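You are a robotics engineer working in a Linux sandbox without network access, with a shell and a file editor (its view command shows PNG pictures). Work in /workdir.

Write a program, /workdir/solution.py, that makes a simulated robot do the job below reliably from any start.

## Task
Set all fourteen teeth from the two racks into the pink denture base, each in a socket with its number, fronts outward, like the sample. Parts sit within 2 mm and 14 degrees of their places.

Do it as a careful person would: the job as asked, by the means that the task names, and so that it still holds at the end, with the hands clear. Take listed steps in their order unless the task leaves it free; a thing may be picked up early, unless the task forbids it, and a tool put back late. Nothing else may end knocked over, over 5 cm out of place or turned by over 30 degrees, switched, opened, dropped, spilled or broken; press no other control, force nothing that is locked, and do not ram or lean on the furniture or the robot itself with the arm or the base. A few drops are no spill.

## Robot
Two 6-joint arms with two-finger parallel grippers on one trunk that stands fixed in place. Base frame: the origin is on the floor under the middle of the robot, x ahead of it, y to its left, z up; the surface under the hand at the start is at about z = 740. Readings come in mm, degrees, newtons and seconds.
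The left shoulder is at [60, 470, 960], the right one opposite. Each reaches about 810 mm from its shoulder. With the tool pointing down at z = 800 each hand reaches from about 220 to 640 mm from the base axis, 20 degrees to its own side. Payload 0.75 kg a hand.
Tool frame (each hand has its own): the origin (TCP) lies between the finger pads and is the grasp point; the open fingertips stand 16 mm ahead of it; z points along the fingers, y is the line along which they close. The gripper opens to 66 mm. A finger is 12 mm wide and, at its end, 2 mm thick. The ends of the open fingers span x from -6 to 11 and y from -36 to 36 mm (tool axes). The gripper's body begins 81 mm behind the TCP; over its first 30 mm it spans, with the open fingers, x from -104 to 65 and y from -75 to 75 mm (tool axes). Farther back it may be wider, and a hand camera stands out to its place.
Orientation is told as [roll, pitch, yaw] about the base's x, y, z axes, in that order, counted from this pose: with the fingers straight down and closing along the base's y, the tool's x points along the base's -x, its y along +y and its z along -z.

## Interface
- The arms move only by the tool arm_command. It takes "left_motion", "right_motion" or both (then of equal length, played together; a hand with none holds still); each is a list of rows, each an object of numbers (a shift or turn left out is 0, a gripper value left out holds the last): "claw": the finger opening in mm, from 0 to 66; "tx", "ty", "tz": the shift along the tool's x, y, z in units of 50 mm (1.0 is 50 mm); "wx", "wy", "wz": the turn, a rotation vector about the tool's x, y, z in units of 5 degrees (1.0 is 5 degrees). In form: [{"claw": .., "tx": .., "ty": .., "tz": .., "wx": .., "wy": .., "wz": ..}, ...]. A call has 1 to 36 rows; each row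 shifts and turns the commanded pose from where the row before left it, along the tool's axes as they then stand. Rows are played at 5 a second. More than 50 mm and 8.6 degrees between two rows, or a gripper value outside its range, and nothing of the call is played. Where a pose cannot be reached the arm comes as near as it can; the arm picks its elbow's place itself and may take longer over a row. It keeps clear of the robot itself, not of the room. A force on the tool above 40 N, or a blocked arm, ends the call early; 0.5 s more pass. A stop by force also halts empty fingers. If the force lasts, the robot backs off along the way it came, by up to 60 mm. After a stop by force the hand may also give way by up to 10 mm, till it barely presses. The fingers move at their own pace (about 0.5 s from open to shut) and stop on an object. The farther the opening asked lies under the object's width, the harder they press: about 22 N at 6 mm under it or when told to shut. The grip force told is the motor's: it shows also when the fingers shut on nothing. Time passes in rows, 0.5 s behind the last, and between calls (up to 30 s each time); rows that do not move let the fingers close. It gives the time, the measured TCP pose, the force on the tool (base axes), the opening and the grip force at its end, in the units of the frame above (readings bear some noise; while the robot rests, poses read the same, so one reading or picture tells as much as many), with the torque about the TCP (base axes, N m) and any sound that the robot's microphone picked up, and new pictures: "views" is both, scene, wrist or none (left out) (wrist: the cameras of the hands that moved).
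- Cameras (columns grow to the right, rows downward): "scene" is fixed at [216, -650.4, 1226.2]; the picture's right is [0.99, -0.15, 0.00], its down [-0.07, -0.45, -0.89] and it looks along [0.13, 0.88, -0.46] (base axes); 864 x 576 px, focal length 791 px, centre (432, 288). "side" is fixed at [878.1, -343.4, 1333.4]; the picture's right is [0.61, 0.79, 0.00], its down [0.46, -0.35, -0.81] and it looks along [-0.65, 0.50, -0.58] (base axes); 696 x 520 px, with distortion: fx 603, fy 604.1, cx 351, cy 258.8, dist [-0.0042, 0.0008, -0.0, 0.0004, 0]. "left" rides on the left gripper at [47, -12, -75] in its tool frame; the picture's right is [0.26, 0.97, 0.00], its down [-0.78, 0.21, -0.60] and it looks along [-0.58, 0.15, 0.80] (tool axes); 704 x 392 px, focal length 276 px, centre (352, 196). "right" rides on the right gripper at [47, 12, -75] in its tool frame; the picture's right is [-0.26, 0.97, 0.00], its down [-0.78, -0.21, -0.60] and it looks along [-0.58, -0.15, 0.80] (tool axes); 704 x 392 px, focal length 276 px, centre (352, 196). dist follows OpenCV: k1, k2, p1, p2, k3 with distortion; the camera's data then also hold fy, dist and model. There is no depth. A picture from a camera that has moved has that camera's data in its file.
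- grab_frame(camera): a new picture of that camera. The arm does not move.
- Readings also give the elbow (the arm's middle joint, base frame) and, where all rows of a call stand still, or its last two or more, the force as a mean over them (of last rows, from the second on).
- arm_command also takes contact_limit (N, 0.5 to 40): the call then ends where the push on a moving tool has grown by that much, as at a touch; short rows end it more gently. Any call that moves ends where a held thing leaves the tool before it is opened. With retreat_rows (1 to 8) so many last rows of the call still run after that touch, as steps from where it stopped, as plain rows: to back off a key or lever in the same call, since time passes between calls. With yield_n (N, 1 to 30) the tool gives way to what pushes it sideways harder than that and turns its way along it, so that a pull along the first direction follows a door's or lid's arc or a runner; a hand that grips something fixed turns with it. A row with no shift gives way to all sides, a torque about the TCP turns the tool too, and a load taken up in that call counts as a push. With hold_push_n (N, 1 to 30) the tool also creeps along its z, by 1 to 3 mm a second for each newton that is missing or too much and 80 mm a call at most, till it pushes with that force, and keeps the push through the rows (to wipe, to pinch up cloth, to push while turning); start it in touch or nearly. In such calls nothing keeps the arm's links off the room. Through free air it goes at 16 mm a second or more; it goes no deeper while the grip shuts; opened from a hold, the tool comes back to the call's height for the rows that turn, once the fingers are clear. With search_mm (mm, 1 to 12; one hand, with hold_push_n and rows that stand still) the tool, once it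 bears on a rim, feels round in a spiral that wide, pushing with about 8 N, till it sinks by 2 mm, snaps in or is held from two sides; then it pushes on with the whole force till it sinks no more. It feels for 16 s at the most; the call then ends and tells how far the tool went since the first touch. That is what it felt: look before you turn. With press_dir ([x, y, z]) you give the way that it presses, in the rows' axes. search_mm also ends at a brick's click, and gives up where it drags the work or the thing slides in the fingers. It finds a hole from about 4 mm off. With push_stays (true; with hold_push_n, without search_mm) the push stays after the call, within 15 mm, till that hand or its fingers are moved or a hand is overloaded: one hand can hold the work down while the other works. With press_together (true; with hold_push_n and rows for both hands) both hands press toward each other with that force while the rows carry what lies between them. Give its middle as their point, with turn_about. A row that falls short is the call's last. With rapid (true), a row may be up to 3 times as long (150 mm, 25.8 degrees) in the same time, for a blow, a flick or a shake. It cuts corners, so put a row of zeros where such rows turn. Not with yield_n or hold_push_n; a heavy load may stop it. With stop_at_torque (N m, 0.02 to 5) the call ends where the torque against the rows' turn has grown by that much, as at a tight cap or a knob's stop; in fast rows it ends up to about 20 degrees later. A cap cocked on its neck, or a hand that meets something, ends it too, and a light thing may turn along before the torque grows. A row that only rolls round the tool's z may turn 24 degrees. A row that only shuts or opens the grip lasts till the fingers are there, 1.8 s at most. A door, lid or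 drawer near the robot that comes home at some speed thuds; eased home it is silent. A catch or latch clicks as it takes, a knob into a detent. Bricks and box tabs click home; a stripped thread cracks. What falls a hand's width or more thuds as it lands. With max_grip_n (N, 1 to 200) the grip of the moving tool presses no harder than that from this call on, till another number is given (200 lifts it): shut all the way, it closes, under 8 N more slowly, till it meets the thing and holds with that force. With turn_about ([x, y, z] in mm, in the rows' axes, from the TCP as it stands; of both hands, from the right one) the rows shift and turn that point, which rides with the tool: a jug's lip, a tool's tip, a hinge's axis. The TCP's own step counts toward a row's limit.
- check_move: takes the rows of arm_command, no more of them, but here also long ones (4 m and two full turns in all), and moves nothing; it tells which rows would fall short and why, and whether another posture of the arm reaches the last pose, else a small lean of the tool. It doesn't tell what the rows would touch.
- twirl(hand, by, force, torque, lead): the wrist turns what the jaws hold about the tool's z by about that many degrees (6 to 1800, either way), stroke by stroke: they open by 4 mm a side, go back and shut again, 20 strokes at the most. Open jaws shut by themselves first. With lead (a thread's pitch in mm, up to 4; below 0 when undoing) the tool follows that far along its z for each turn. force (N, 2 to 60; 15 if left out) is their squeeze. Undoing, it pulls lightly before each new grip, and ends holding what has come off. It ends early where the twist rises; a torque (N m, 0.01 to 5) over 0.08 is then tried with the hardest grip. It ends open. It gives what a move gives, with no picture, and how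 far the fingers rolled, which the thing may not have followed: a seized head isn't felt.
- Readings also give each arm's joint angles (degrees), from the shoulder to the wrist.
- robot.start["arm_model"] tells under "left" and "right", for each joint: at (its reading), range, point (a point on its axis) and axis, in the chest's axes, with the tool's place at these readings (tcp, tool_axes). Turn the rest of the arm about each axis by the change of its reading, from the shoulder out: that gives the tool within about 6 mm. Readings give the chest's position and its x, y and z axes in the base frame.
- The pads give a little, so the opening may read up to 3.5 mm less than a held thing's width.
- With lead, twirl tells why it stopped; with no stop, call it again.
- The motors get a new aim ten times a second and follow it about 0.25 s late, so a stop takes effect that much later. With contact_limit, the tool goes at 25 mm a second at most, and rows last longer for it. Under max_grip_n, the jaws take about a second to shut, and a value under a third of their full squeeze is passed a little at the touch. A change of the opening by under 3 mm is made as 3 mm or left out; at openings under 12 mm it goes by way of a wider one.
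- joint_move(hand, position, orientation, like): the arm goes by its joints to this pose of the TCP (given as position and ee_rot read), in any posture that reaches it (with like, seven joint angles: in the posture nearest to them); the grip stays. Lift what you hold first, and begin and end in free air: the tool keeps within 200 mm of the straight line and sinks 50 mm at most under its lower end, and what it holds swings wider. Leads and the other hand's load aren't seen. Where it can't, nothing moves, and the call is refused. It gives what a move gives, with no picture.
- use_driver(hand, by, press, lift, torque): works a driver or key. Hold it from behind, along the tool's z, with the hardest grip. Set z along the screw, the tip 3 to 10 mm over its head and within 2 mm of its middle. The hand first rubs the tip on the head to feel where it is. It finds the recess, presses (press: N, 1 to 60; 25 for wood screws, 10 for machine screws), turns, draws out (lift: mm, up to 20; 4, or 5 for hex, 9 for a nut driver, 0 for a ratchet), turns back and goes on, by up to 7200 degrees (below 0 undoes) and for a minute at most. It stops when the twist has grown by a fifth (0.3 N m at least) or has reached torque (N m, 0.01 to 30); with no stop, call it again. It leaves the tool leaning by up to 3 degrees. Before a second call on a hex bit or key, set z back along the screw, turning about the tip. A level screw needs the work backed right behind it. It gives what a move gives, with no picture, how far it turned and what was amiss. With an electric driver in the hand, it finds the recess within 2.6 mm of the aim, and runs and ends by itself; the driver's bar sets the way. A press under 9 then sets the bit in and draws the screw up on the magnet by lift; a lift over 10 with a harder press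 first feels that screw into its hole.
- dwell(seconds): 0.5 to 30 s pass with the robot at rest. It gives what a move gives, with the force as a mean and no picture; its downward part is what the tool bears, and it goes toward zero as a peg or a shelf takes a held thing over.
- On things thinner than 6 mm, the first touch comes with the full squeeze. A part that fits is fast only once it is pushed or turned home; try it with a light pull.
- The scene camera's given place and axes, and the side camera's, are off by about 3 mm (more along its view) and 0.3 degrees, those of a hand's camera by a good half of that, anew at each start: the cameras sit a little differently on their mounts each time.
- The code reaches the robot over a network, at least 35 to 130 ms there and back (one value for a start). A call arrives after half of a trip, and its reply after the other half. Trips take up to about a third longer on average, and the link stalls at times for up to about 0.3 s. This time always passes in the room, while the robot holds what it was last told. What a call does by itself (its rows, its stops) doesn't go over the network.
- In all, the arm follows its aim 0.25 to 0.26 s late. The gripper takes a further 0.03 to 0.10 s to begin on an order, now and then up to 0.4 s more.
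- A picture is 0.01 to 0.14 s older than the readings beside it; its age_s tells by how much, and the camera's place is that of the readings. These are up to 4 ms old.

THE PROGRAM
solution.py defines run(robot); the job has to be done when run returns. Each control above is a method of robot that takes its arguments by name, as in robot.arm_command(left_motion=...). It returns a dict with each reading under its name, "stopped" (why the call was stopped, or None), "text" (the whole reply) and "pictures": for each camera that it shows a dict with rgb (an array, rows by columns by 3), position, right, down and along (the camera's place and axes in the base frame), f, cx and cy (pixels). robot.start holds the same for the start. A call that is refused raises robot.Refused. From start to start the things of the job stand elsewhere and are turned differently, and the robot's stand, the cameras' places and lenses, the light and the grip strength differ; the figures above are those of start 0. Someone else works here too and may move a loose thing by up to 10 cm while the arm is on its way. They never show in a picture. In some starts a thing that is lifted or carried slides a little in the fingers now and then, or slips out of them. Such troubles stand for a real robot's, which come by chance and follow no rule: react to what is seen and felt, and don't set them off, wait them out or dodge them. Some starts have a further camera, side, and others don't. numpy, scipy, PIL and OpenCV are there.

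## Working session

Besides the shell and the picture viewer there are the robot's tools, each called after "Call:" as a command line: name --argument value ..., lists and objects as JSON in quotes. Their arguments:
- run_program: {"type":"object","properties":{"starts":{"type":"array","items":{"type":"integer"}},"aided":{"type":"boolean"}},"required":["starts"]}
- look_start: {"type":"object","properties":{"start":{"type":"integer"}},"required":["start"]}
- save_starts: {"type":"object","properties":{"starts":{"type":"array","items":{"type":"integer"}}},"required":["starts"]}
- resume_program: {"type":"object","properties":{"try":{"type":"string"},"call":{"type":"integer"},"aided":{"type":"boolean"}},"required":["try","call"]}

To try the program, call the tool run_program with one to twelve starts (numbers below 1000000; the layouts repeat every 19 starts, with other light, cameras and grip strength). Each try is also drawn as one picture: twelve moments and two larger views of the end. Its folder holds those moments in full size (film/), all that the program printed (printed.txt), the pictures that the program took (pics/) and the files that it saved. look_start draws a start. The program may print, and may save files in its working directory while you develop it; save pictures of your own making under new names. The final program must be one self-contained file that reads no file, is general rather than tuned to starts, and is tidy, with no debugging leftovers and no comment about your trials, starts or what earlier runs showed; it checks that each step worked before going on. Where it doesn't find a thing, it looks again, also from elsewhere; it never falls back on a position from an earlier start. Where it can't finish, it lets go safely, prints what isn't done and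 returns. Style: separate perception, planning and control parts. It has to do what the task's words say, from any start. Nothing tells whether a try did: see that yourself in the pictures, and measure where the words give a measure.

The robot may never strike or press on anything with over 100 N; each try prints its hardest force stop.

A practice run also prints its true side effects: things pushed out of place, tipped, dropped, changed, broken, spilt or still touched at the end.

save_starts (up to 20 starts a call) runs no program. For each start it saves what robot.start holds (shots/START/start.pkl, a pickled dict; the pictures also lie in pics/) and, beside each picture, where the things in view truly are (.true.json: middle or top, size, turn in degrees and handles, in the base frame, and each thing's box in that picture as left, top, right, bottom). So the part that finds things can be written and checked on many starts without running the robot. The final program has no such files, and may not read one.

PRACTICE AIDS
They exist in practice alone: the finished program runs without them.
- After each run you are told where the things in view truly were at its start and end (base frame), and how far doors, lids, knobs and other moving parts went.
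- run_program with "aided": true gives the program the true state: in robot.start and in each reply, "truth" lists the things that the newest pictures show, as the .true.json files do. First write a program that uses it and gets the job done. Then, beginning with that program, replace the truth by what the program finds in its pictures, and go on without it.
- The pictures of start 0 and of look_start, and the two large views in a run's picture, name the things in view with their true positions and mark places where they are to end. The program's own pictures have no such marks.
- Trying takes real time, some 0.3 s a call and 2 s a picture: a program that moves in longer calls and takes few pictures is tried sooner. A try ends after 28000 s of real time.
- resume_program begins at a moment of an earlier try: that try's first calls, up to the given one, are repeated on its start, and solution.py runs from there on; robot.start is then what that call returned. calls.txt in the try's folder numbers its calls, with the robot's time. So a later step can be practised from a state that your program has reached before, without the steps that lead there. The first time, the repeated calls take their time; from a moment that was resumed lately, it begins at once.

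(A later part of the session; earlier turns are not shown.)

```bash
cd /workdir; cat src/m_arm.py src/n_survey.py
```

```text
# ======================================================================================
# Control: one arm
# ======================================================================================

TRAVEL_Z = RIM_Z + 34       # the gripper crosses the table no lower than this


class Trouble(Exception):
    """A step did not work."""


class Arm:
    """Moves one arm to true poses in spite of the sag and friction of its joints.

    Friction holds a joint still until its aim is a dead band away.  So a joint that is to
    move is aimed that much beyond its goal, and every move ends with all aims set back to
    the middles of their bands, where nothing creeps.
    """

    SAG = np.array([0, 0.0030, 0.0015, 0, 0, 0])        # degrees for each millimetre of lever
    BAND = np.array([0.15, 1.33, 0.38, 0.14, 0.20, 0.16])
    BIAS = np.array([0, -0.1, -0.05, 0, 0.03, 0])
    LEEWAY = np.array([0.06, 0.22, 0.15, 0.1, 0.12, 0.1])       # by how much bands and biases may be relearnt

    def __init__(self, robot, hand):
        self.robot, self.hand = robot, hand
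        self.chain = Chain(robot.start['arm_model'][hand], np.array(robot.start['chest position']))
        self.parked = np.array([np.copysign(10, -self.chain.shoulder[1]), 0, 108, 0, 72, 0])
        self.band, self.bias = self.BAND, self.BIAS
        self.holding = False
        self.read(robot.start)
        self.aim = self.measured
        self.calibration = Calibration(self.chain, inverse(self.measured) @ camera_pose(robot.start['pictures'][hand]))

    @property
    def tool(self):
        return self.calibration.tool(self.joints)

    def read(self, reply):
        rotation = Rotation.from_euler('xyz', reply[f'{self.hand}_ee_rot'], degrees=True).as_matrix()
        self.measured = pose(rotation, reply[f'{self.hand}_position']) @ FINGERS_DOWN
        self.joints = self.chain.solve(self.measured)
        self.opening = reply[f'{self.hand}_width']
        self.reply = reply

    def view(self):
        """The view of the hand's camera from where it stands."""
        picture = (self.reply.get('pictures') or {}).get(self.hand)
        if picture is None:
            picture = self.robot.grab_frame(camera=self.hand)['pictures'][self.hand]
        return View(picture, self.calibration, self.joints, self.opening)

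    def jump(self, joints):
        """Go by the robot's own joint move, which also makes its aim known exactly."""
        aim = self.chain.tool(joints)
        angles = Rotation.from_matrix((aim @ inverse(FINGERS_DOWN))[:3, :3]).as_euler('xyz', degrees=True)
        self.read(self.robot.joint_move(hand=self.hand, position=aim[:3, 3].tolist(), orientation=angles.tolist()))
        self.aim = aim

    def play(self, aims, opening=None, look=False, **options):
        """Send a row for each set of joint aims; an opening goes with the first."""
        most_mm, most_degrees = (140, 24) if options.get('rapid') else (48, 8.2)
        rows = []
        for aim in self.chain.tool(np.array(aims)):
            step = step_of(inverse(self.aim) @ aim)
            count = int(max(length(step[:3]) / most_mm, length(step[3:]) / most_degrees)) + 1
            for index in range(count):
                travel = step[:3] @ motion(step * index / count)[:3, :3]
                values = np.r_[travel / 50, step[3:] / 5] / count
                rows.append(dict(zip(('tx', 'ty', 'tz', 'wx', 'wy', 'wz'), values.tolist())))
            self.aim = aim
        if opening is not None:
            rows[0]['claw'] = float(opening)
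        while rows:
            part, rows = rows[:36], rows[36:]
            views = 'wrist' if look and not rows else 'none'
            self.read(self.robot.arm_command(**{f'{self.hand}_motion': part}, views=views, **options))
            if self.reply['stopped']:
                self.aim = self.measured
                raise Trouble(f"the {self.hand} arm stopped: {self.reply['stopped']}")

    def resting_aim(self, joints):
        return joints - self.SAG * self.chain.levers(joints) - self.bias

    def learn(self, goal, way):
        """Correct the bands and biases by how the joints, going some way, have missed a goal."""
        miss = np.clip(self.joints - goal, -0.4, 0.4)
        self.bias = self.BIAS + np.clip(self.bias - self.BIAS + np.where(way, 0.12, 0.3) * miss, -self.LEEWAY, self.LEEWAY)
        self.band = self.BAND + np.clip(self.band - self.BAND - 0.08 * way * miss, -self.LEEWAY, self.LEEWAY)

    def follow(self, path, **options):
        """Pass through a list of joint angles and come to rest at the last."""
        aims, previous, way = [], self.joints, np.zeros(6)
        for joints in path:
            way = np.where(np.abs(joints - previous) > 0.02, np.sign(joints - previous), way)
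            aims.append(self.resting_aim(joints) + way * self.band)
            previous = joints
        self.play(aims + [aims[-1], self.resting_aim(path[-1])], **options)
        if not options.get('rapid'):
            self.learn(path[-1], way)

    def travel(self, goal, **options):
        """Swing to some joint angles, over all that is on the table."""
        distance = length(self.chain.tool(goal)[:3, 3] - self.measured[:3, 3])
        count = int(max(distance / 45, np.abs(goal - self.joints).max() / 16)) + 3
        share = (1 - np.cos(np.linspace(0, np.pi, count + 1)[1:, None])) / 2
        path = self.joints + share * (goal - self.joints)
        outline = np.vstack([finger_points(max(self.opening, options.get('opening', 0))), BODY_POINTS])
        for joints in path[:-1]:
            heights = carry(self.calibration.tool(joints), outline)[:, 2]
            joints[1] += max(TRAVEL_Z - heights.min(), 0) / self.chain.jacobian(joints, outline[heights.argmin()])[1, 2]
        self.follow(path, rapid=True, **options)

    def look_from(self, joints, opening=WIDE_OPEN):
        self.travel(joints, look=True, **({} if self.holding else {'opening': opening}))
        return self.view()

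    def park(self):
        """Fold away on the arm's own side."""
        if np.abs(self.joints - self.parked).max() > 8:
            self.travel(self.parked)
            self.jump(self.parked)

    def glide(self, goal, pace=10.0, **options):
        """Take the tool straight to a true pose, pace millimetres to the row."""
        start = self.tool
        step = step_of(inverse(start) @ goal)
        count = int(max(length(step[:3]) / pace, length(step[3:]) / 6)) + 1
        path = self.calibration.solve(start @ np.array([motion(step * index / count) for index in range(1, count + 1)]))
        self.follow(np.clip(path, Chain.LOWEST - [4, 4, 12, 4, 8, 4], Chain.HIGHEST + [4, 1.5, 4, 4, 4, 4]), **options)

    def rise(self, height, pace=10.0, **options):
        self.glide(shift(0, 0, height) @ self.tool, pace, **options)

    def nudge(self, change):
        """Turn some joints a little while friction holds the others."""
        goal, way = self.joints + change, np.sign(change)
        rest = self.resting_aim(goal)
        self.play([rest + way * self.band] * 2 + [rest])
        self.learn(goal, way)

    def slope(self, point):
        """The way a point of the tool goes for each millimetre that the shoulder alone lifts it."""
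        swing = self.chain.jacobian(self.joints, point)[1]
        return swing / swing[2]

    def sink(self, point, level, press=5.0):
        """Lower a point of the tool to a level by the shoulder alone, which keeps it on a known line.

        It stops short where it bears on something, with its aim press millimetres further down.
        """
        shoulder, rate = np.eye(6)[1], -self.chain.jacobian(self.joints, point)[1, 2]
        aim, asked = self.resting_aim(self.joints) + shoulder * self.band, carry(self.tool, point)[2]
        for most in (np.inf, 3, 3, 3):
            height = carry(self.tool, point)[2]
            note('  sink', '%.1f %.1f' % (height - level, asked - level))  #DEV
            if height < level + 0.7 or height - asked > press:
                break
            step = np.clip(height - level, 1.2, most)
            aim, asked = aim + shoulder * step / rate, asked - step
            self.play([aim] * 2)

    def settle(self, point, target, level, height, along=UP, tries=10):
        """Bring a point of the tool within height of a target, and within level of a line through it.

        Returns by how much it is left off that line and off that height.
        """
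        for remaining in range(tries, -1, -1):
            error = target - carry(self.tool, point)
            beside = (error - along * error[2])[:2]
            if not remaining or (length(beside) <= level and abs(error[2]) <= height):
                return length(beside), abs(error[2])
            swings = self.chain.jacobian(self.joints, point)
            flat = (swings - along * swings[:, 2:])[:, :2]
            second = max((4, 3, 2), key=lambda joint: abs(np.linalg.det(unit(flat[[0, joint]]))) + (0.25 * joint - 1))
            if abs(error[2]) > 0.8 * height:
                used, angles = [0, 1, second], np.linalg.solve(swings[[0, 1, second]].T, error)
            else:
                used, angles = [0, second], np.linalg.solve(flat[[0, second]].T, beside)
            change = np.zeros(6)
            change[used] = np.clip(angles * (np.abs(angles) * length(swings[used]) > 0.6 * level), -3, 3)
            self.nudge(change)

    def grip(self, opening):
        """Move the fingers alone."""
        self.play([self.resting_aim(self.joints)] * 2, opening)
        self.holding = opening == 0


# ======================================================================================
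# Control: looking round and calibrating
# ======================================================================================

def survey(arm, twist=0):
    """Views of the part of the table that an arm reaches; a twist of the hand gives other ones."""
    views, inward = [], -np.sign(arm.chain.shoulder[1])
    for azimuth, radius, lean, spin in ((14, 370, 0, 20), (12, 540, 0, -30), (26, 600, 14, 25), (32, 450, 0, -50),
                                        (45, 350, -8, 10), (56, 480, 0, -25), (44, 590, 10, 0)):
        tool = (shift(*arm.chain.shoulder[:2], TABLE_Z + 150) @ turn('z', inward * azimuth) @ shift(radius, 0, 0)
                @ turn('y', 180 - lean) @ turn('z', inward * (spin + twist)))
        views.append(arm.look_from(arm.calibration.solve(tool)))
    return views


def look_over(arm, place):
    """Views of the table all round a place."""
    stations = (face(arm, np.r_[place[:2], TABLE_Z], 135, 0, 0, spin) for spin in (0, -110, 110, 55))
    return [arm.look_from(joints) for joints in stations if joints is not None]


def circle_base(arm, near):
    """Look at the base from many sides: the matched rims and the base's pose in each view."""
    sightings, place, failures = [], np.r_[near[:2], RIM_Z], 0
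    for distance, lean, side_lean, spin in ((70, 0, 0, 0), (50, 0, 0, -75), (45, 0, 22, -150), (45, 24, 0, -95),
                                            (40, 20, -20, -10), (45, 0, -24, 80), (50, 0, 0, 155), (45, 26, 18, 60)):
        joints = face(arm, place, distance if sightings else 70, lean, side_lean, spin)
        if joints is not None and (sightings or failures < 3):
            view = arm.look_from(joints)
            base, agreement = sight_base(view, place, 90)
            note('circle', arm.hand, '%.2f' % agreement, None if base is None else base[:3, 3])  #DEV
            if agreement > 0.4:
                sightings.append((rim_edges(view, base, 1.5), base))
                place = np.r_[base[:2, 3], base[2, 3] if len(sightings) > 1 else max(base[2, 3], RIM_Z)]
            else:
                failures += 1
                place = place if sightings or base is None else np.r_[base[:2, 3], RIM_Z]
            view.forget()
    arm.park()
    return sightings


def find_base(arms, views):
    """Let the arms circle each pink thing until one proves to be the base; its sightings."""
    places, tried = [], []
    for view in views:
        places += pink_places(view)
        view.forget()
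    for place in sorted(places, key=lambda place: abs(place[1])):
        if all(gap(place, other) > 60 for other in tried):
            tried.append(place)
            nearer, further = sorted(arms, key=lambda arm: gap(arm.chain.shoulder, place))
            sightings = circle_base(nearer, place)
            if sightings:
                return sightings + circle_base(further, sightings[0][1][:3, 3])
    raise Trouble('the pink base was not found')


def look_round(arms):
    """Calibrate both arms.  Returns the evidence for that, and the ivory spots in all views."""
    evidence, views = Evidence(), []
    for arm in arms:
        own = survey(arm)
        arm.park()
        for reach in (14, 5, 2):
            fingers = [finger_edges(view, reach) for view in own[1:5]]
            Evidence(fingers).calibrate()
        for view in own:
            view.forget()
        evidence.fingers += fingers
        views += own
    for view in views:
        view.relocate()
    sightings = find_base(arms, views)
    evidence.rims = [edges for edges, _ in sightings]
    evidence.base = levelled(sightings[0][1])
    evidence.calibrate()
    seen = [(view, ivory_spots(view)) for view in views + [edges.view for edges in evidence.rims]]
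    for radius in (10, 6, 4):
        for view in views:
            view.relocate()
        marks, votes, chances, spots = gather_spots(seen, radius)
        sure = (votes >= 3) & (votes > 0.5 * chances)
        numbers = np.cumsum(sure) - 1
        evidence.marks, evidence.levels = marks[sure], [(SPOT_Z, 1.0)] * sure.sum()
        evidence.spots = [(view, numbers[which[sure[which]]], pixels[sure[which]]) for view, which, pixels in spots]
        evidence.calibrate()
    misfits = [np.median(np.abs(edges.errors(inverse(evidence.base) @ edges.view.camera))) for edges in evidence.rims]
    note('rims', np.array(misfits) * 10, 'marks', len(evidence.marks))  #DEV
    if np.percentile(misfits, 80) > 2:
        raise Trouble('the views of the base do not agree')
    return evidence, seen
```

```bash
cd /workdir; cat src/a_head.py src/b_parts.py src/bb_teeth.py
```

```text
"""Set fourteen teeth into the numbered sockets of the pink denture base.

Each arm first calibrates its joints and hand camera against its own fingers, the base and
the teeth.  Every tooth is then recognised by fitting shape models to close views, taken by
the crown, measured again in the fingers, lowered into its socket and checked there.

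Units are millimetres and degrees.  A pose is a 4 x 4 matrix; most helpers also take stacks of them.
"""
from collections import Counter
from contextlib import suppress
from copy import copy
from dataclasses import dataclass, field, replace
from functools import cached_property, partial
from itertools import islice

import cv2
import numpy as np
from scipy import ndimage
from scipy.optimize import least_squares, linear_sum_assignment
from scipy.spatial.transform import Rotation

# ======================================================================================
# Geometry
# ======================================================================================

UP = np.array([0.0, 0.0, 1.0])


def pose(rotation=np.eye(3), position=(0, 0, 0)):
    count = np.broadcast_shapes(np.shape(rotation)[:-2], np.shape(position)[:-1])
    result = np.zeros(count + (4, 4))
    result[..., :3, :3], result[..., :3, 3], result[..., 3, 3] = rotation, position, 1
    return result


def shift(x, y, z):
    return pose(position=(x, y, z))


def turn(axis, degrees):
    """The pose of a turn about 'x', 'y' or 'z'."""
    angle = np.radians(degrees)
    a, b = {'x': (1, 2), 'y': (2, 0), 'z': (0, 1)}[axis]
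    result = np.tile(np.eye(4), np.shape(angle) + (1, 1))
    result[..., a, a] = result[..., b, b] = np.cos(angle)
    result[..., b, a] = np.sin(angle)
    result[..., a, b] = -np.sin(angle)
    return result


def motion(step):
    """The pose of a shift step[:3] with the rotation vector step[3:]."""
    return pose(cv2.Rodrigues(np.radians(np.asarray(step[3:], float)))[0], step[:3])


def step_of(change):
    """The inverse of motion()."""
    return np.r_[change[:3, 3], Rotation.from_matrix(change[:3, :3]).as_rotvec(degrees=True)]


def inverse(frame):
    return pose(frame[..., :3, :3].swapaxes(-1, -2), -(frame[..., None, :3, 3] @ frame[..., :3, :3])[..., 0, :])


def carry(frame, points):
    """Points given in a frame, seen from outside it."""
    origin = frame[..., :3, 3] if np.ndim(points) == 1 else frame[..., None, :3, 3]
    return np.asarray(points) @ frame[..., :3, :3].swapaxes(-1, -2) + origin


def standing(x, y, z, yaw):
    return shift(x, y, z) @ turn('z', yaw)


def heading(vector):
    return np.degrees(np.arctan2(vector[..., 1], vector[..., 0]))


def yaw_of(frame):
    return heading(frame[..., :2, 0] + frame[..., 1::-1, 1] * [1, -1])


def tilt_of(frame):
    return np.degrees(np.arccos(np.clip(frame[..., 2, 2], -1, 1)))


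def wrap(degrees):
    return (degrees + 180) % 360 - 180


def length(vectors):
    return np.linalg.norm(vectors, axis=-1)


def unit(vectors):
    return vectors / np.maximum(length(vectors), 1e-9)[..., None]


def gap(a, b):
    """The level distance between two points."""
    return length(np.asarray(a)[..., :2] - np.asarray(b)[..., :2])


FINGERS_DOWN = turn('y', 180)


class Chain:
    """One arm's links.  Joints: azimuth, shoulder, elbow, forearm roll, wrist pitch, spin."""

    AXES = 'zyyzyz'
    LOWEST = np.array([-120, -70, 20, -100, 16, -169])      # a little inside the joints' stops
    HIGHEST = np.array([120, 78, 150, 100, 120, 169])

    def __init__(self, model, chest):
        points = np.array(model['point'])
        shoulder, elbow, wrist = points[1], points[3], points[5]
        self.shoulder = shoulder + chest
        self.upper, self.fore = length(elbow - shoulder), length(wrist - elbow)
        self.hand = length(np.array(model['tcp']) - wrist)

    def frames(self, joints):
        """The frames behind the six joints, then the tool's; joints may be an array of rows."""
        frame, frames = shift(*self.shoulder), []
        for index, link in enumerate((0, self.upper, self.fore, 0, 0, self.hand)):
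            frames.append(frame @ turn(self.AXES[index], joints[..., index]))
            frame = frames[-1] @ shift(0, 0, link)
        return frames + [frame]

    def tool(self, joints):
        return self.frames(joints)[-1]

    def jacobian(self, joints, point):
        """How far a point of the tool moves for each degree of each joint: (..., joint, xyz)."""
        *frames, tool = self.frames(joints)
        place = tool[..., :3, :3] @ point + tool[..., :3, 3]
        swings = [np.cross(frame[..., :3, 'xyz'.index(axis)], place - frame[..., :3, 3])
                  for frame, axis in zip(frames, self.AXES)]
        return np.radians(np.stack(swings, axis=-2))

    def levers(self, joints):
        """The lever of the gripper's weight about each joint."""
        return -np.degrees(self.jacobian(joints, np.array([0.0, 0.0, -100.0]))[..., 2])

    def solve(self, tool):
        """The joints for a tool pose; beyond reach, those of the stretched arm."""
        wrist = tool[..., :3, 3] - self.hand * tool[..., :3, 2] - self.shoulder
        cosine = (length(wrist) ** 2 - self.upper ** 2 - self.fore ** 2) / (2 * self.upper * self.fore)
        elbow = np.arccos(np.clip(cosine, -1, 1))
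        shoulder = (np.arctan2(length(wrist[..., :2]), wrist[..., 2])
                    - np.arctan2(self.fore * np.sin(elbow), self.upper + self.fore * np.cos(elbow)))
        azimuth, shoulder, elbow = heading(wrist), np.degrees(shoulder), np.degrees(elbow)
        rest = turn('y', -shoulder - elbow) @ turn('z', -azimuth) @ tool
        return np.stack([azimuth, shoulder, elbow, heading(rest[..., :, 2]), tilt_of(rest),
                         heading(rest[..., 2, :2] * [-1, 1])], -1)

    def allows(self, joints):
        return np.all((joints > self.LOWEST) & (joints < self.HIGHEST), axis=-1)


# ======================================================================================
# Shapes of the parts
# ======================================================================================

TABLE_Z = 740.0
RIM_Z = TABLE_Z + 64.5      # the level of the sockets' rims
BASE_RADIUS = 50.0
PALATE_DEPTH = 9.5          # below the rims; the plate round the gum is lower still
RACK_Z = TABLE_Z + 13
SOCKET_DEPTH = 7.4
ROOT_LENGTH = 8.0

# One side of the arch, sockets 1 to 7, in the base's frame (origin level with the rims,
# front toward -y): x, y, yaw, depth, width at the front and at the back, kind of tooth.
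SOCKET_TABLE = (
    (4.36, -23.98, 11.8, 5.66, 6.45, 3.73, 'central incisor'),
    (11.60, -21.02, 33.0, 4.99, 5.01, 2.95, 'lateral incisor'),
    (17.04, -16.00, 51.1, 6.22, 5.55, 3.45, 'canine'),
    (21.05, -9.55, 63.5, 6.83, 4.31, 4.31, 'premolar'),
    (23.89, -2.76, 70.9, 6.83, 4.31, 4.31, 'premolar'),
    (26.12, 5.82, 79.5, 8.05, 7.10, 7.10, 'molar'),
    (27.36, 16.11, 85.6, 8.05, 7.10, 7.10, 'molar'),
)
GUM_WIDTH = 13.5
GUM_END = (27.5, 23.0)

# One finger, in the tool's frame with y counted from its gripping edge: three corners of the
# tip, then the same three edges further back.
FINGER = np.array([[9.21, 0.0, 15.71], [9.21, 1.54, 15.71], [-0.68, 0.0, 15.71],
                   [14.62, 2.31, -10.0], [14.62, 11.98, -10.0], [-9.48, 2.31, -10.0]])
FINGERTIP = np.array([4.3, 0.0, 15.7])      # the middle between the two tips
GRIP_POINT = FINGERTIP - (0, 0, 1.5)
WIDE_OPEN = 66.0
PAD_GIVE = 1.2      # by how much the opening reads less than a held tooth's width


def finger_corners(opening, side):
    return (FINGER + [0, opening / 2, 0]) * [1, side, 1]


def outline_fingers():
    """Points all over the outside of the shut fingers, and the side that each is on."""
    heights = np.array([15.7, 13, 10, 6, 0, -10, -20, -33, -46, -62])
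    sections = [np.interp(-heights, (-15.7, 10, 20, 46, 62), limits) for limits in
                ((-0.7, -9.5, -14, -24, -24), (9.2, 14.6, 18, 26, 26), (0, 2.3, 3, 5, 5), (1.5, 12, 18, 32, 36))]
    rows = np.array([(x, side * y, z, 0, side, 0) for z, low, high, inner, outer in zip(heights, *sections)
                     for x in np.linspace(low, high, 7) for y in (inner, outer) for side in (1, -1)])
    return rows[:, :3], rows[:, 3:]


FINGER_POINTS, FINGER_SIDES = outline_fingers()
# Points on the undersides of the rest of the gripper: its rail, its camera, and the box at its back.
BODY_POINTS = np.array([(x, y, -68) for x in (-30, -10, 10, 30) for y in np.linspace(-76, 76, 9)]
                       + [(x, y, z) for x, z in ((42, -70), (54, -63), (65, -73), (-55, -110), (-80, -108), (-104, -103))
                          for y in (-23, 0, 23)], float)


def finger_points(opening):
    return FINGER_POINTS + np.asarray(opening)[..., None, None] / 2 * FINGER_SIDES


@dataclass(eq=False)
class Socket:
    name: str
    kind: str
    frame: np.ndarray       # in the base's frame, like the tooth's but level with the rim
    rim: np.ndarray         # four corners, anticlockwise, in the base's frame

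    @property
    def seat(self):
        """The pose of a seated tooth in the base's frame."""
        return self.frame @ shift(0, 0, -SOCKET_DEPTH)


def make_sockets():
    """The sockets in their order along the arch."""
    sockets = []
    for side, label in ((-1, 'left'), (1, 'right')):
        for number, (x, y, yaw, depth, front, back, kind) in list(enumerate(SOCKET_TABLE, 1))[::side]:
            frame = standing(side * x, y, 0, side * yaw)
            rim = np.array([[-front, -depth, 0], [front, -depth, 0], [back, depth, 0], [-back, depth, 0]]) / 2
            sockets.append(Socket(f'{number} {label}', kind, frame, carry(frame, rim)))
    return sockets


SOCKETS = make_sockets()
GUM_LINE = np.array([(-GUM_END[0], GUM_END[1], 0), *(socket.frame[:3, 3] for socket in SOCKETS), (*GUM_END, 0)])


# Each crown is a blend of lumps with hollows cut out of it.  Both are rounded boxes: the middle's
# y and z, half width, half depth, height below and above the middle, squareness of the level and
# of the upright section, and how y leans with z.
CROWNS = {
    'central incisor': (
        [(-0.05, 11.94, 3.14, 2.84, 5.87, 3.37, 2.93, 3.29, 0.07),
         (-1.09, 13.44, 3.45, 1.09, 4.14, 3.3, 3.3, 2.75, -0.07)],
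        [(3.33, 15.35, 5.09, 3.35, 6.56, 4.26, 2.99, 2.57, -0.13)]),
    'lateral incisor': (
        [(0.2, 11.84, 2.39, 3.04, 5.19, 3.31, 2.91, 3.54, 0.13),
         (-1.18, 13.48, 2.57, 1, 3.61, 2.79, 3.51, 2.91, 0.02)],
        [(4.58, 14.22, 4.85, 4.38, 5.72, 4.59, 2.95, 2.3, -0.14)]),
    'canine': (
        [(-0.32, 10.45, 3.03, 3.34, 4.24, 5.68, 2.31, 2.22, -0.11),
         (-0.87, 11.8, 3.07, 2.37, 4.54, 5.86, 2.34, 2.35, -0.08)],
        [(3.03, 16.64, 4.11, 2.2, 5.58, 3.59, 2.74, 2.5, -0.11)]),
    'premolar': (
        [(0, 11.17, 2.96, 4.1, 4.31, 4.53, 2.63, 2.69, 0)],
        [(0, 18.81, 100, 3.69, 5, 5, 1, 1, 0)]),
    'molar': (
        [(0, 11.34, 4.49, 4.89, 4.54, 4.38, 2.97, 3.18, 0)],
        [(0, 18.77, 100, 5.44, 5, 5, 1, 1, 0),
         (0, 19.5, 6.63, 100, 5, 5, 1, 1, 0)]),
}
ROOT_PLAY = (1.12, 0.22)        # how far the root lies inside its socket's rim, at its tip and top


def rounded_box(x, y, z, numbers):
    """About how far the points of a grid are from the surface of a lump."""
    middle_y, middle_z, wide, deep, below, above, level, upright, lean = numbers
    y, z = y - middle_y - lean * (z - middle_z), z - middle_z
    size = (np.abs(x / wide) ** level + np.abs(y / deep) ** level) ** (upright / level)
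    size = (size + np.abs(z / np.where(z < 0, below, above)) ** upright) ** (1 / upright)
    return (size - 1) / (length(np.stack(np.gradient(size, Shape.STEP), -1)) + 1e-3)


class Shape:
    """A kind of tooth.  Its frame is at the root's tip, with z up and the front toward -y."""

    STEP = 0.25
    CORNER = np.array([-6.5, -7.0, -1.5])
    COUNTS = np.array([53, 57, 87])

    def __init__(self, kind, lumps, hollows, cut=0.0):
        """cut is how much of the root is left out."""
        self.kind = kind
        self.period = 180 if 'molar' in kind else 360       # the turn after which it looks the same
        x, y, z = np.ix_(*[low + self.STEP * np.arange(count) for low, count in zip(self.CORNER, self.COUNTS)])
        crown = -0.35 * np.logaddexp.reduce([-rounded_box(x, y, z, lump) / 0.35 for lump in lumps])
        for hollow in hollows:
            crown = 0.1 * np.logaddexp(crown / 0.1, -rounded_box(x, y, z, hollow) / 0.1)
        depth, front, back = next(row[3:6] for row in SOCKET_TABLE if row[6] == kind)
        slant = (back - front) / depth / 2
        sides = np.maximum((np.abs(x) - (front + back) / 4 - slant * y) / np.hypot(1, slant), np.abs(y) - depth / 2)
        walls = np.maximum(sides + np.interp(z, (0, ROOT_LENGTH), ROOT_PLAY), z - ROOT_LENGTH)
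        self.distances = np.maximum(np.minimum(crown, walls), cut - z).astype(np.float32)
        normals = unit(np.stack(np.gradient(self.distances), -1))
        shelter = ndimage.gaussian_filter(np.clip(0.5 - self.distances / self.STEP, 0, 1), 1.0 / self.STEP)
        self.table = np.concatenate([self.distances[..., None], normals, shelter[..., None]], -1).reshape(-1, 5)

    @cached_property
    def surface(self):
        """Points all over the tooth."""
        cells = np.argwhere(np.abs(self.distances[::2, ::2, ::2]) < self.STEP) * 2
        values = self.table[np.ravel_multi_index(cells.T, self.COUNTS)]
        return self.CORNER + cells * self.STEP - values[:, :1] * values[:, 1:4]

    @cached_property
    def height(self):
        return self.surface[:, 2].max()

    def cells(self, points):
        return np.clip((points - self.CORNER) / self.STEP, 0, self.COUNTS - 1.001)

    def lookup(self, points):
        """For each point: its distance from the surface, the normal, and how sheltered it is."""
        cells = self.cells(points)
        whole = cells.astype(int)
        strides = np.array([self.COUNTS[1] * self.COUNTS[2], self.COUNTS[2], 1])
        values = self.table[(np.indices((2, 2, 2)).T @ strides)[..., None] + whole @ strides]
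        for share in (cells - whole).T[::-1, :, None].astype(np.float32):
            values = values[0] + share * (values[1] - values[0])
        return values

    def trace(self, origins, directions):
        """Follow rays: which come near the tooth, and how far it is to their first and deepest points."""
        with np.errstate(divide='ignore'):
            ends = (np.array([self.CORNER + 1, self.CORNER + self.COUNTS * self.STEP - 1])[:, None] - origins) / directions
        near, far = ends.min(0).max(1), ends.max(0).min(1)
        rays = np.flatnonzero(far > near)
        origins, directions, near, far = origins[rays], directions[rays], near[rays], far[rays]

        def distances(along):
            cells = (self.cells(origins + along[..., None] * directions) + 0.5).astype(int)
            return self.distances[cells[..., 0], cells[..., 1], cells[..., 2]]

        along, first = near, near
        least = np.full(len(rays), 9.0)
        deepest = near
        for _ in range(22):
            distance = distances(along)
            first = np.where((distance < least) & (least > 0.0), along, first)
            deepest, least = np.where(distance < least, along, deepest), np.minimum(distance, least)
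            along = np.minimum(along + np.maximum(0.85 * distance, 0.5), far)
        keep = least < 0.8
        rays, origins, directions, first, deepest = (item[keep] for item in (rays, origins, directions, first, deepest))
        for step in (0.4, 0.2):
            trials = deepest + np.array([[-step], [0], [step]])
            values = self.lookup((origins + trials[..., None] * directions).reshape(-1, 3))[:, 0].reshape(3, -1)
            deepest = trials[values.argmin(0), np.arange(len(rays))]
        return rays, first, deepest


SHAPES = {kind: Shape(kind, *crown) for kind, crown in CROWNS.items()}
SEATED_SHAPES = {kind: Shape(kind, *crown, cut=SOCKET_DEPTH) for kind, crown in CROWNS.items()}
```

```bash
cd /workdir; cat src/c_view.py src/d_base.py src/e_spot.py
```

```text
# ======================================================================================
# Perception: cameras and calibration
# ======================================================================================

def camera_pose(picture):
    axes = np.array([picture['right'], picture['down'], picture['along']], float).T
    return pose(Rotation.from_matrix(axes).as_matrix(), picture['position'])


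class Calibration:
    """Where the tool and its camera truly are when the motors read certain joint angles."""

    # Expected size of: joint offsets, sag under load, shift and tilt of the shoulder, slip of the camera.
    SPREAD = np.array([2, 2, 2, 4, 4, 4] + [0.5] * 4 + [7, 7, 7, 0.3, 0.3] + [1.5] * 3 + [0.2] * 3, float)

    def __init__(self, chain, mount):
        self.chain, self.nominal_mount = chain, mount
        self.values = np.zeros(len(self.SPREAD))

    @property
    def mount(self):
        return self.nominal_mount @ motion(self.values[15:])

    @property
    def footing(self):
        return shift(*self.chain.shoulder) @ motion(np.r_[self.values[10:15], 0]) @ shift(*-self.chain.shoulder)

    def joint_errors(self, joints):
        return self.values[:6] + np.r_[0, self.values[6:10], 0] * self.chain.levers(joints) / 500

    def tool(self, joints):
        return self.footing @ self.chain.tool(joints + self.joint_errors(joints))

    def solve(self, tool, rough=False):
        """The readings for a true pose; roughly, with the sag of an arm that reaches far."""
        joints = self.chain.solve(inverse(self.footing) @ tool)
        return joints - self.joint_errors(np.array([0, 70, 35, 0, 55, 0.0]) if rough else joints - self.values[:6])


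class View:
    """A picture and the pose of its camera.  A hand's view also knows the arm's state."""

    def __init__(self, picture, calibration=None, joints=None, opening=None):
        self.rgb = np.asarray(picture['rgb'])
        self.focal = picture['f']
        self.centre = np.array([picture['cx'], picture['cy']]) - 0.5
        self.size = np.array(self.rgb.shape[1::-1])
        self.calibration, self.joints, self.opening = calibration, joints, opening
        self.tool, self.camera = None, camera_pose(picture)
        self.relocate()

    def relocate(self):
        """Take up the calibration as it stands now."""
        if self.calibration:
            self.tool = self.calibration.tool(self.joints)
            self.camera = self.tool @ self.calibration.mount
            self.forget()

    def forget(self):
        """Free the images that were derived from the picture."""
        for name in ('finger_mask', 'colour', 'redness', 'pink', 'yellowness'):
            self.__dict__.pop(name, None)

    def from_frame(self, frame):
        """The same view with another frame for the world."""
        view = copy(self)
        view.camera = inverse(frame) @ self.camera
        return view

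    def project(self, points, camera=None):
        camera = self.camera if camera is None else camera
        seen = (np.asarray(points) - camera[:3, 3]) @ camera[:3, :3]
        return self.centre + self.focal * seen[..., :2] / np.maximum(seen[..., 2:], 1e-3)

    def rays(self, pixels):
        slopes = (np.asarray(pixels) - self.centre) / self.focal
        return unit(np.concatenate([slopes, np.ones_like(slopes[..., :1])], -1) @ self.camera[:3, :3].T)

    def on_level(self, pixels, z):
        """Where the rays of some pixels meet a level plane."""
        rays = self.rays(pixels)
        return self.camera[:3, 3] + rays * (z - self.camera[2, 3]) / np.minimum(rays[..., 2:], -1e-3)

    def scale_at(self, point):
        """Pixels for one millimetre at a point."""
        return self.focal / max((point - self.camera[:3, 3]) @ self.camera[:3, 2], 1.0)

    def shows(self, points, border=4):
        """Whether points are in the picture and not behind the hand's own fingers."""
        pixels = self.project(points)
        inside = np.all((pixels > border) & (pixels < self.size - border - 1), axis=-1)
        column, row = np.moveaxis(np.clip(pixels, 0, self.size - 1).astype(int), -1, 0)
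        return inside & ~self.finger_mask[row, column]

    @cached_property
    def finger_mask(self):
        mask = np.zeros(self.rgb.shape[:2], np.uint8)
        for side in (1, -1) if self.calibration else ():
            corners = finger_corners(self.opening, side)
            far_ends = corners[3:] + 1.9 * (corners[3:] - corners[:3])
            outline = self.project(np.vstack([corners, far_ends]), self.calibration.mount)
            cv2.fillConvexPoly(mask, cv2.convexHull(np.round(outline).astype(np.int32)), 1)
        return cv2.dilate(mask, np.ones((3, 3), np.uint8)) > 0

    @cached_property
    def colour(self):
        """The picture, balanced so that the table is about (1, 1, 1)."""
        pixels = self.rgb[::6, ::6].reshape(-1, 3).astype(np.float32) + 1
        brightness = pixels.sum(1) * (pixels[:, 0] < 1.22 * pixels[:, 1])
        pixels = pixels[brightness >= np.percentile(brightness, 75)]
        return (self.rgb / np.median(pixels, axis=0)).astype(np.float32)

    @cached_property
    def redness(self):
        smooth = cv2.GaussianBlur(self.colour, (0, 0), 0.6)
        return smooth[..., 0] - smooth[..., 1]

    @cached_property
    def pink(self):
        red, green, blue = np.moveaxis(cv2.GaussianBlur(self.colour, (0, 0), 0.8) + 0.03, -1, 0)
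        return (red > 1.3 * green) & (blue > 0.93 * green) & (red > 0.12)

    @cached_property
    def yellowness(self):
        smooth = cv2.GaussianBlur(self.colour, (0, 0), 0.8) + 0.04
        return np.log(smooth[..., 1] / smooth[..., 2])


def sample(image, pixels):
    return ndimage.map_coordinates(image, [pixels[..., 1], pixels[..., 0]], order=1, mode='nearest')


def morphed(operation, image, radius):
    disc = cv2.getStructuringElement(cv2.MORPH_ELLIPSE, (2 * radius + 1, 2 * radius + 1))
    return cv2.morphologyEx(image.astype(np.uint8) if image.dtype == bool else image, operation, disc)


grown, opened, closed = (partial(morphed, operation) for operation in (cv2.MORPH_DILATE, cv2.MORPH_OPEN, cv2.MORPH_CLOSE))


def find_edges(image, pixels, normals, reach, contrast):
    """The steepest rise of an image along each normal: where it is, and whether it is clear."""
    steps = np.arange(-reach - 1, reach + 1.01, 0.25)
    profiles = sample(image, pixels[:, None] + steps[:, None] * normals[:, None])
    rises, steps = profiles[:, 6:] - profiles[:, :-6], steps[3:-3]
    best = np.clip(rises.argmax(1), 1, len(steps) - 2)
    before, peak, after = (rises[np.arange(len(best)), best + offset] for offset in (-1, 0, 1))
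    place = steps[best] + 0.25 * np.clip((before - after) / (2 * (before - 2 * peak + after) - 1e-9), -1, 1)
    return pixels + place[:, None] * normals, (peak > contrast) & (best > 1) & (best < len(steps) - 2)


@dataclass
class Edges:
    """Points of a model, and the edges that they were matched with in a view."""
    view: View
    points: np.ndarray
    pixels: np.ndarray
    normals: np.ndarray
    sought: int = 0     # how many of the model's points should have been visible

    def errors(self, camera):
        """Distances in pixels, given the camera's pose in the model's frame."""
        return ((self.view.project(self.points, camera) - self.pixels) * self.normals).sum(1)


def finger_edges(view, reach):
    """Match the outline of the fingertips, which are black against whatever lies behind."""
    mount, points, normals = view.calibration.mount, [], []
    for side in (1, -1):
        corners = finger_corners(view.opening, side)
        outline = view.project(corners, mount)
        for a, b in ((1, 4), (0, 2), (2, 5)):
            normal = unit((outline[b] - outline[a])[::-1] * [1, -1])
            normal *= np.sign(normal @ (outline[a] - outline.mean(0)))
            if ((outline - outline[a]) @ normal).max() < 0.01:
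                points.append(corners[a] + np.linspace(0.15, 0.75, 5)[:, None] * (corners[b] - corners[a]))
                normals.append(np.tile(normal, (5, 1)))
    points, normals = np.vstack(points), np.vstack(normals)
    grey = cv2.GaussianBlur(view.colour.mean(2), (0, 0), 0.6)
    pixels, clear = find_edges(grey, view.project(points, mount), normals, reach, 0.15)
    return Edges(view, points[clear], pixels[clear], normals[clear])


@dataclass
class Evidence:
    """What the arms are calibrated against."""
    fingers: list = field(default_factory=list)     # Edges of the fingertips
    rims: list = field(default_factory=list)        # Edges of the sockets
    base: np.ndarray = field(default_factory=lambda: np.eye(4))
    marks: np.ndarray = field(default_factory=lambda: np.zeros((0, 3)))     # points on the teeth
    levels: list = field(default_factory=list)      # for each mark, its height and how sure that is
    spots: list = field(default_factory=list)       # (view, indices of marks, their pixels)

    def add_mark(self, mark, level, views, pixels):
        self.spots += [(view, [len(self.marks)], pixel) for view, pixel in zip(views, pixels)]
        self.marks = np.vstack([self.marks, mark])
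        self.levels.append(level)

    def calibrate(self):
        """Adjust the arms' calibrations, the base's pose and the marks to all that was seen."""
        views = list(dict.fromkeys([edges.view for edges in self.fingers + self.rims]
                                   + [view for view, _, _ in self.spots]))
        arms = list(dict.fromkeys(view.calibration for view in views))
        groups = [[view for view in views if view.calibration is arm] for arm in arms]
        free = len(arms) * len(Calibration.SPREAD)
        heights, doubts = np.reshape(self.levels, (-1, 2)).T

        def unpack(x):
            for arm, values in zip(arms, np.split(x[:free], len(arms))):
                arm.values = values * Calibration.SPREAD
            return (self.base @ standing(x[free], x[free + 1], 0, x[free + 2]),
                    self.marks + x[free + 3:].reshape(-1, 3))

        def cost(x):
            base, marks = unpack(x)
            to_base, cameras, mounts = inverse(base), {}, {arm: arm.mount for arm in arms}
            for arm, group in zip(arms, groups):
                cameras.update(zip(group, arm.tool(np.array([view.joints for view in group])) @ mounts[arm]))
            misfit = np.concatenate(
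                [edges.errors(mounts[edges.view.calibration]) / 0.4 for edges in self.fingers]
                + [edges.errors(to_base @ cameras[edges.view]) / 2 for edges in self.rims]
                + [(view.project(marks[which], cameras[view]) - pixels).ravel() / 0.45
                   for view, which, pixels in self.spots])
            return np.r_[misfit / (1 + misfit ** 2 / 4) ** 0.4, x[:free], (marks[:, 2] - heights) / doubts,
                         x[free:] / 50]

        start = np.concatenate([arm.values / Calibration.SPREAD for arm in arms] + [np.zeros(3 + self.marks.size)])
        self.base, self.marks = unpack(least_squares(cost, start, max_nfev=12).x)
        for view in views:
            view.relocate()


# ======================================================================================
# Perception: the denture base
# ======================================================================================

def blobs(mask, smallest):
    """The centres and areas of a mask's connected parts."""
    _, _, stats, centres = cv2.connectedComponentsWithStats(mask.astype(np.uint8))
    big = np.flatnonzero(stats[1:, cv2.CC_STAT_AREA] >= smallest) + 1
    return centres[big], stats[big, cv2.CC_STAT_AREA]


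def pink_places(view):
    """Where pink things of about the base's size are, were they as high as the base."""
    places = []
    for centre, area in zip(*blobs(cv2.morphologyEx(view.pink.astype(np.uint8), cv2.MORPH_CLOSE,
                                                    np.ones((5, 5), np.uint8)), 60)):
        place = view.on_level(centre, RIM_Z - 5)
        if 400 < area / view.scale_at(place) ** 2 < 7000:
            places.append(place)
    return places


def draw_base(yaw, scale, half):
    """How red the base looks from above, at scale pixels to the millimetre."""
    def pixels(points):
        return np.round((carry(turn('z', yaw), points)[:, :2] * scale + half) * 16).astype(np.int32)

    arch = pixels(GUM_LINE)
    image = np.zeros((2 * half + 1, 2 * half + 1), np.uint8)
    cv2.fillPoly(image, [arch], 220, cv2.LINE_AA, 4)
    cv2.polylines(image, [arch], False, 250, round(GUM_WIDTH * scale) - 1, cv2.LINE_AA, 4)
    cv2.fillPoly(image, [pixels(socket.rim) for socket in SOCKETS], 60, cv2.LINE_AA, 4)
    return image.astype(np.float32)


def match_base(view, near, sizes=(1.0,)):
    """Find the base within a few centimetres of a place: the match's quality and the base's pose.

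    sizes are the apparent sizes to try, for a camera whose height is uncertain.
    """
    scale, half, span = 1.5, 66, 115
    xs, ys = np.meshgrid(*2 * [np.arange(-span, span + 1) / scale])
    ground = np.dstack([near[0] + xs, near[1] + ys, np.full(xs.shape, RIM_Z)])
    above = sample(np.clip(view.redness, 0, None), view.project(ground)) * view.shows(ground, 0)

    def match(yaw, size):
        scores = cv2.matchTemplate(above, draw_base(yaw, scale * size, half), cv2.TM_CCOEFF_NORMED)
        _, score, _, (column, row) = cv2.minMaxLoc(scores)
        return score, yaw, size, ground[row + half, column + half]

    rough = max((match(yaw, 1.0) for yaw in range(0, 360, 8)), key=lambda found: found[0])[1]
    score, yaw, size, place = max((match(yaw, size) for yaw in rough + np.arange(-15, 16, 1.5) for size in sizes),
                                  key=lambda found: found[0])
    eye = view.camera[:3, 3]
    return score, standing(*eye + (place - eye) / size, yaw)


def blocked(teeth, points, directions):
    """Whether rays from some points run into any of some teeth, given as (shape, pose)."""
    samples = (points[:, None] + np.arange(1.0, 17.0)[:, None] * directions[:, None]).reshape(-1, 3)
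    hit = np.zeros(len(samples), bool)
    for shape, frame in teeth:
        near = np.flatnonzero(length(samples - carry(frame, (0, 0, 9))) < 11)
        hit[near] |= shape.lookup(carry(inverse(frame), samples[near]))[:, 0] < 0.6
    return hit.reshape(len(points), 16).any(1)


def seated_teeth(sockets):
    """Shapes and poses, in the base's frame, of the teeth that fill some sockets."""
    return [(SHAPES[socket.kind], socket.seat) for socket in sockets]


def rim_edges(view, base, reach, filled=(), others=()):
    """Match the rims of the empty sockets.  others are further teeth, in the base's frame."""
    sockets = [socket for socket in SOCKETS if socket not in filled]
    corners = np.reshape([socket.rim for socket in sockets], (-1, 3))
    sides = np.reshape([np.roll(socket.rim, -1, 0) for socket in sockets], (-1, 3)) - corners
    points = (corners[:, None] + np.linspace(0.22, 0.78, 4)[:, None] * sides[:, None]).reshape(-1, 3)
    camera = inverse(base) @ view.camera
    pixels = view.project(points, camera)
    along = unit(view.project(points + 0.01 * np.repeat(sides, 4, 0), camera) - pixels)
    outward = along[:, ::-1] * [-1, 1]
    found, clear = find_edges(view.redness, pixels, outward, reach, 0.035)
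    visible = view.shows(carry(base, points))
    visible &= ~blocked(seated_teeth(filled) + list(others), points, unit(camera[:3, 3] - points))
    clear &= visible & (sample(view.pink, found + outward) > 0.5)
    return Edges(view, points[clear], found[clear], outward[clear], visible.sum())


def crown_edges(view, base, reach, filled, others=()):
    """Match the outlines of the seated teeth where no other tooth lies before or behind them."""
    camera, teeth = inverse(base) @ view.camera, seated_teeth(filled)
    points, normals = [np.zeros((0, 3))], [np.zeros((0, 3))]
    for index, (shape, seat) in enumerate(teeth):
        crown = shape.surface[shape.surface[:, 2] > ROOT_LENGTH + 1.5]
        spots, faces = carry(seat, crown), shape.lookup(crown)[:, 1:4] @ seat[:3, :3].T
        rays = unit(spots - camera[:3, 3])
        outline = np.flatnonzero(np.abs((faces * rays).sum(1)) < 0.12)[::3]
        spots, faces, rays = spots[outline], faces[outline], rays[outline]
        rest = teeth[:index] + teeth[index + 1:] + list(others)
        free = ~(blocked(rest, spots + faces, rays) | blocked(rest, spots + faces, -rays))
        points.append(spots[free])
        normals.append(faces[free])
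    points, normals = np.vstack(points), np.vstack(normals)
    pixels = view.project(points, camera)
    outward = unit(view.project(points + 0.01 * normals, camera) - pixels)
    found, clear = find_edges(-view.yellowness, pixels, outward, reach, 0.035)
    visible = view.shows(carry(base, points + normals))
    clear &= visible
    return Edges(view, points[clear], found[clear], outward[clear], visible.sum())


def fit_base(view, base, spread, reaches=(4, 2.5, 1.5, 1.5), filled=(), others=()):
    """Refine the base's pose on the rims of its sockets and the outlines of its teeth.

    spread is how far each of the six coordinates may be off.  Returns the pose and the
    share of the edge points in view that agree with it, less a little where these are few.
    """
    x, agreement = np.zeros(6), 0
    for reach in reaches:
        matches = [find(view, base @ motion(x * spread), reach, filled, others) for find in (rim_edges, crown_edges)]

        def cost(x):
            camera = inverse(base @ motion(x * spread)) @ view.camera
            misfit = np.concatenate([edges.errors(camera) for edges in matches])
            return np.r_[misfit / np.sqrt(1 + (misfit * 4 / reach) ** 2) / 0.4, x]

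        result = least_squares(cost, x, max_nfev=10)
        x, agreement = result.x, np.sum(np.abs(result.fun[:-6]) < 0.75) / (sum(edges.sought for edges in matches) + 30)
    return base @ motion(x * spread), agreement


def sight_base(view, near, within, filled=()):
    """The base's pose as a view shows it, whether or not its camera is calibrated, and how well it agrees."""
    fits = [fit_base(view, match_base(view, place, (0.88, 0.94, 1.0, 1.06, 1.12))[1], (9, 9, 9, 6, 6, 6), (5, 3, 2, 1.5, 1.5), filled)
            for place in pink_places(view) if gap(place, near) < within]
    return max(fits, key=lambda fit: fit[1], default=(None, 0))


def levelled(base):
    return standing(*base[:2, 3], RIM_Z, yaw_of(base))


# ======================================================================================
# Perception: spotting teeth
# ======================================================================================

SPOT_Z = TABLE_Z + 10.2     # the middle of a standing tooth


def ivory_spots(view):
    """The pixels at the middles of small ivory things on the table."""
    level = np.clip(view.yellowness * 300 + 128, 0, 255).astype(np.uint8)
    excess = view.yellowness - (cv2.medianBlur(level, 61) - 128.0) / 300
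    red, green, _ = np.moveaxis(cv2.GaussianBlur(view.colour, (0, 0), 0.8), -1, 0)
    ivory = (excess > 0.06) & (green > 0.17) & (red > 0.95 * green) & (red < 1.25 * green)
    near_pink = cv2.dilate(cv2.erode(view.pink.astype(np.uint8), np.ones((2, 2))), np.ones((19, 19))) > 0
    spots = []
    for centre, area in zip(*blobs(ivory, 8)):
        place = view.on_level(centre, SPOT_Z)
        distance = length(place - view.camera[:3, 3])
        solid = view.scale_at(place) ** 3 * distance / view.focal
        if (distance < view.focal * 1.4 and 18 < area / solid < 230 and view.shows(place, 8)
                and not near_pink[int(centre[1]), int(centre[0])]):
            spots.append(centre)
    view.forget()
    return np.reshape(spots, (-1, 2))


def locate_spot(sightings, near, within):
    """Where the rays of some (view, pixels) meet in the spots nearest to a place; None if too few see one."""
    across, targets = [], []
    for view, pixels in sightings:
        distances = length(pixels - view.project(near)) / view.scale_at(near)
        if distances.min(initial=np.inf) < within:
            ray = view.rays(pixels[distances.argmin()])
            across.append(np.eye(3) - np.outer(ray, ray))
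            targets.append(across[-1] @ view.camera[:3, 3])
    if len(across) < 2:
        return None
    return np.linalg.solve(sum(across) + 0.002 * np.eye(3), sum(targets) + 0.002 * near)


def chances_to_see(sightings, places):
    return sum(view.shows(places, 8) & (length(places - view.camera[:3, 3]) < view.focal * 1.2) for view, _ in sightings)


def gather_spots(sightings, radius):
    """Group the spots of several views by their places on the table.

    sightings is a list of (view, pixels).  Returns the groups' places, how many views saw each
    and how many could have, and the (view, group indices, pixels) of each view.
    """
    places = np.vstack([view.on_level(pixels, SPOT_Z) for view, pixels in sightings])
    owner, marks = np.repeat(range(len(sightings)), [len(pixels) for _, pixels in sightings]), []
    group, close = np.full(len(places), -1), gap(places[:, None], places) < radius
    while (support := (close & (group < 0)).sum(1) * (group < 0)).any():
        members = close[support.argmax()] & (group < 0)
        group[members] = len(marks)
        marks.append(np.median(places[members], axis=0))
    marks = np.reshape(marks, (-1, 3))
    votes = np.array([len(set(owner[group == index])) for index in range(len(marks))])
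    return marks, votes, chances_to_see(sightings, marks), [(view, group[owner == index], pixels)
                                                            for index, (view, pixels) in enumerate(sightings)]
```

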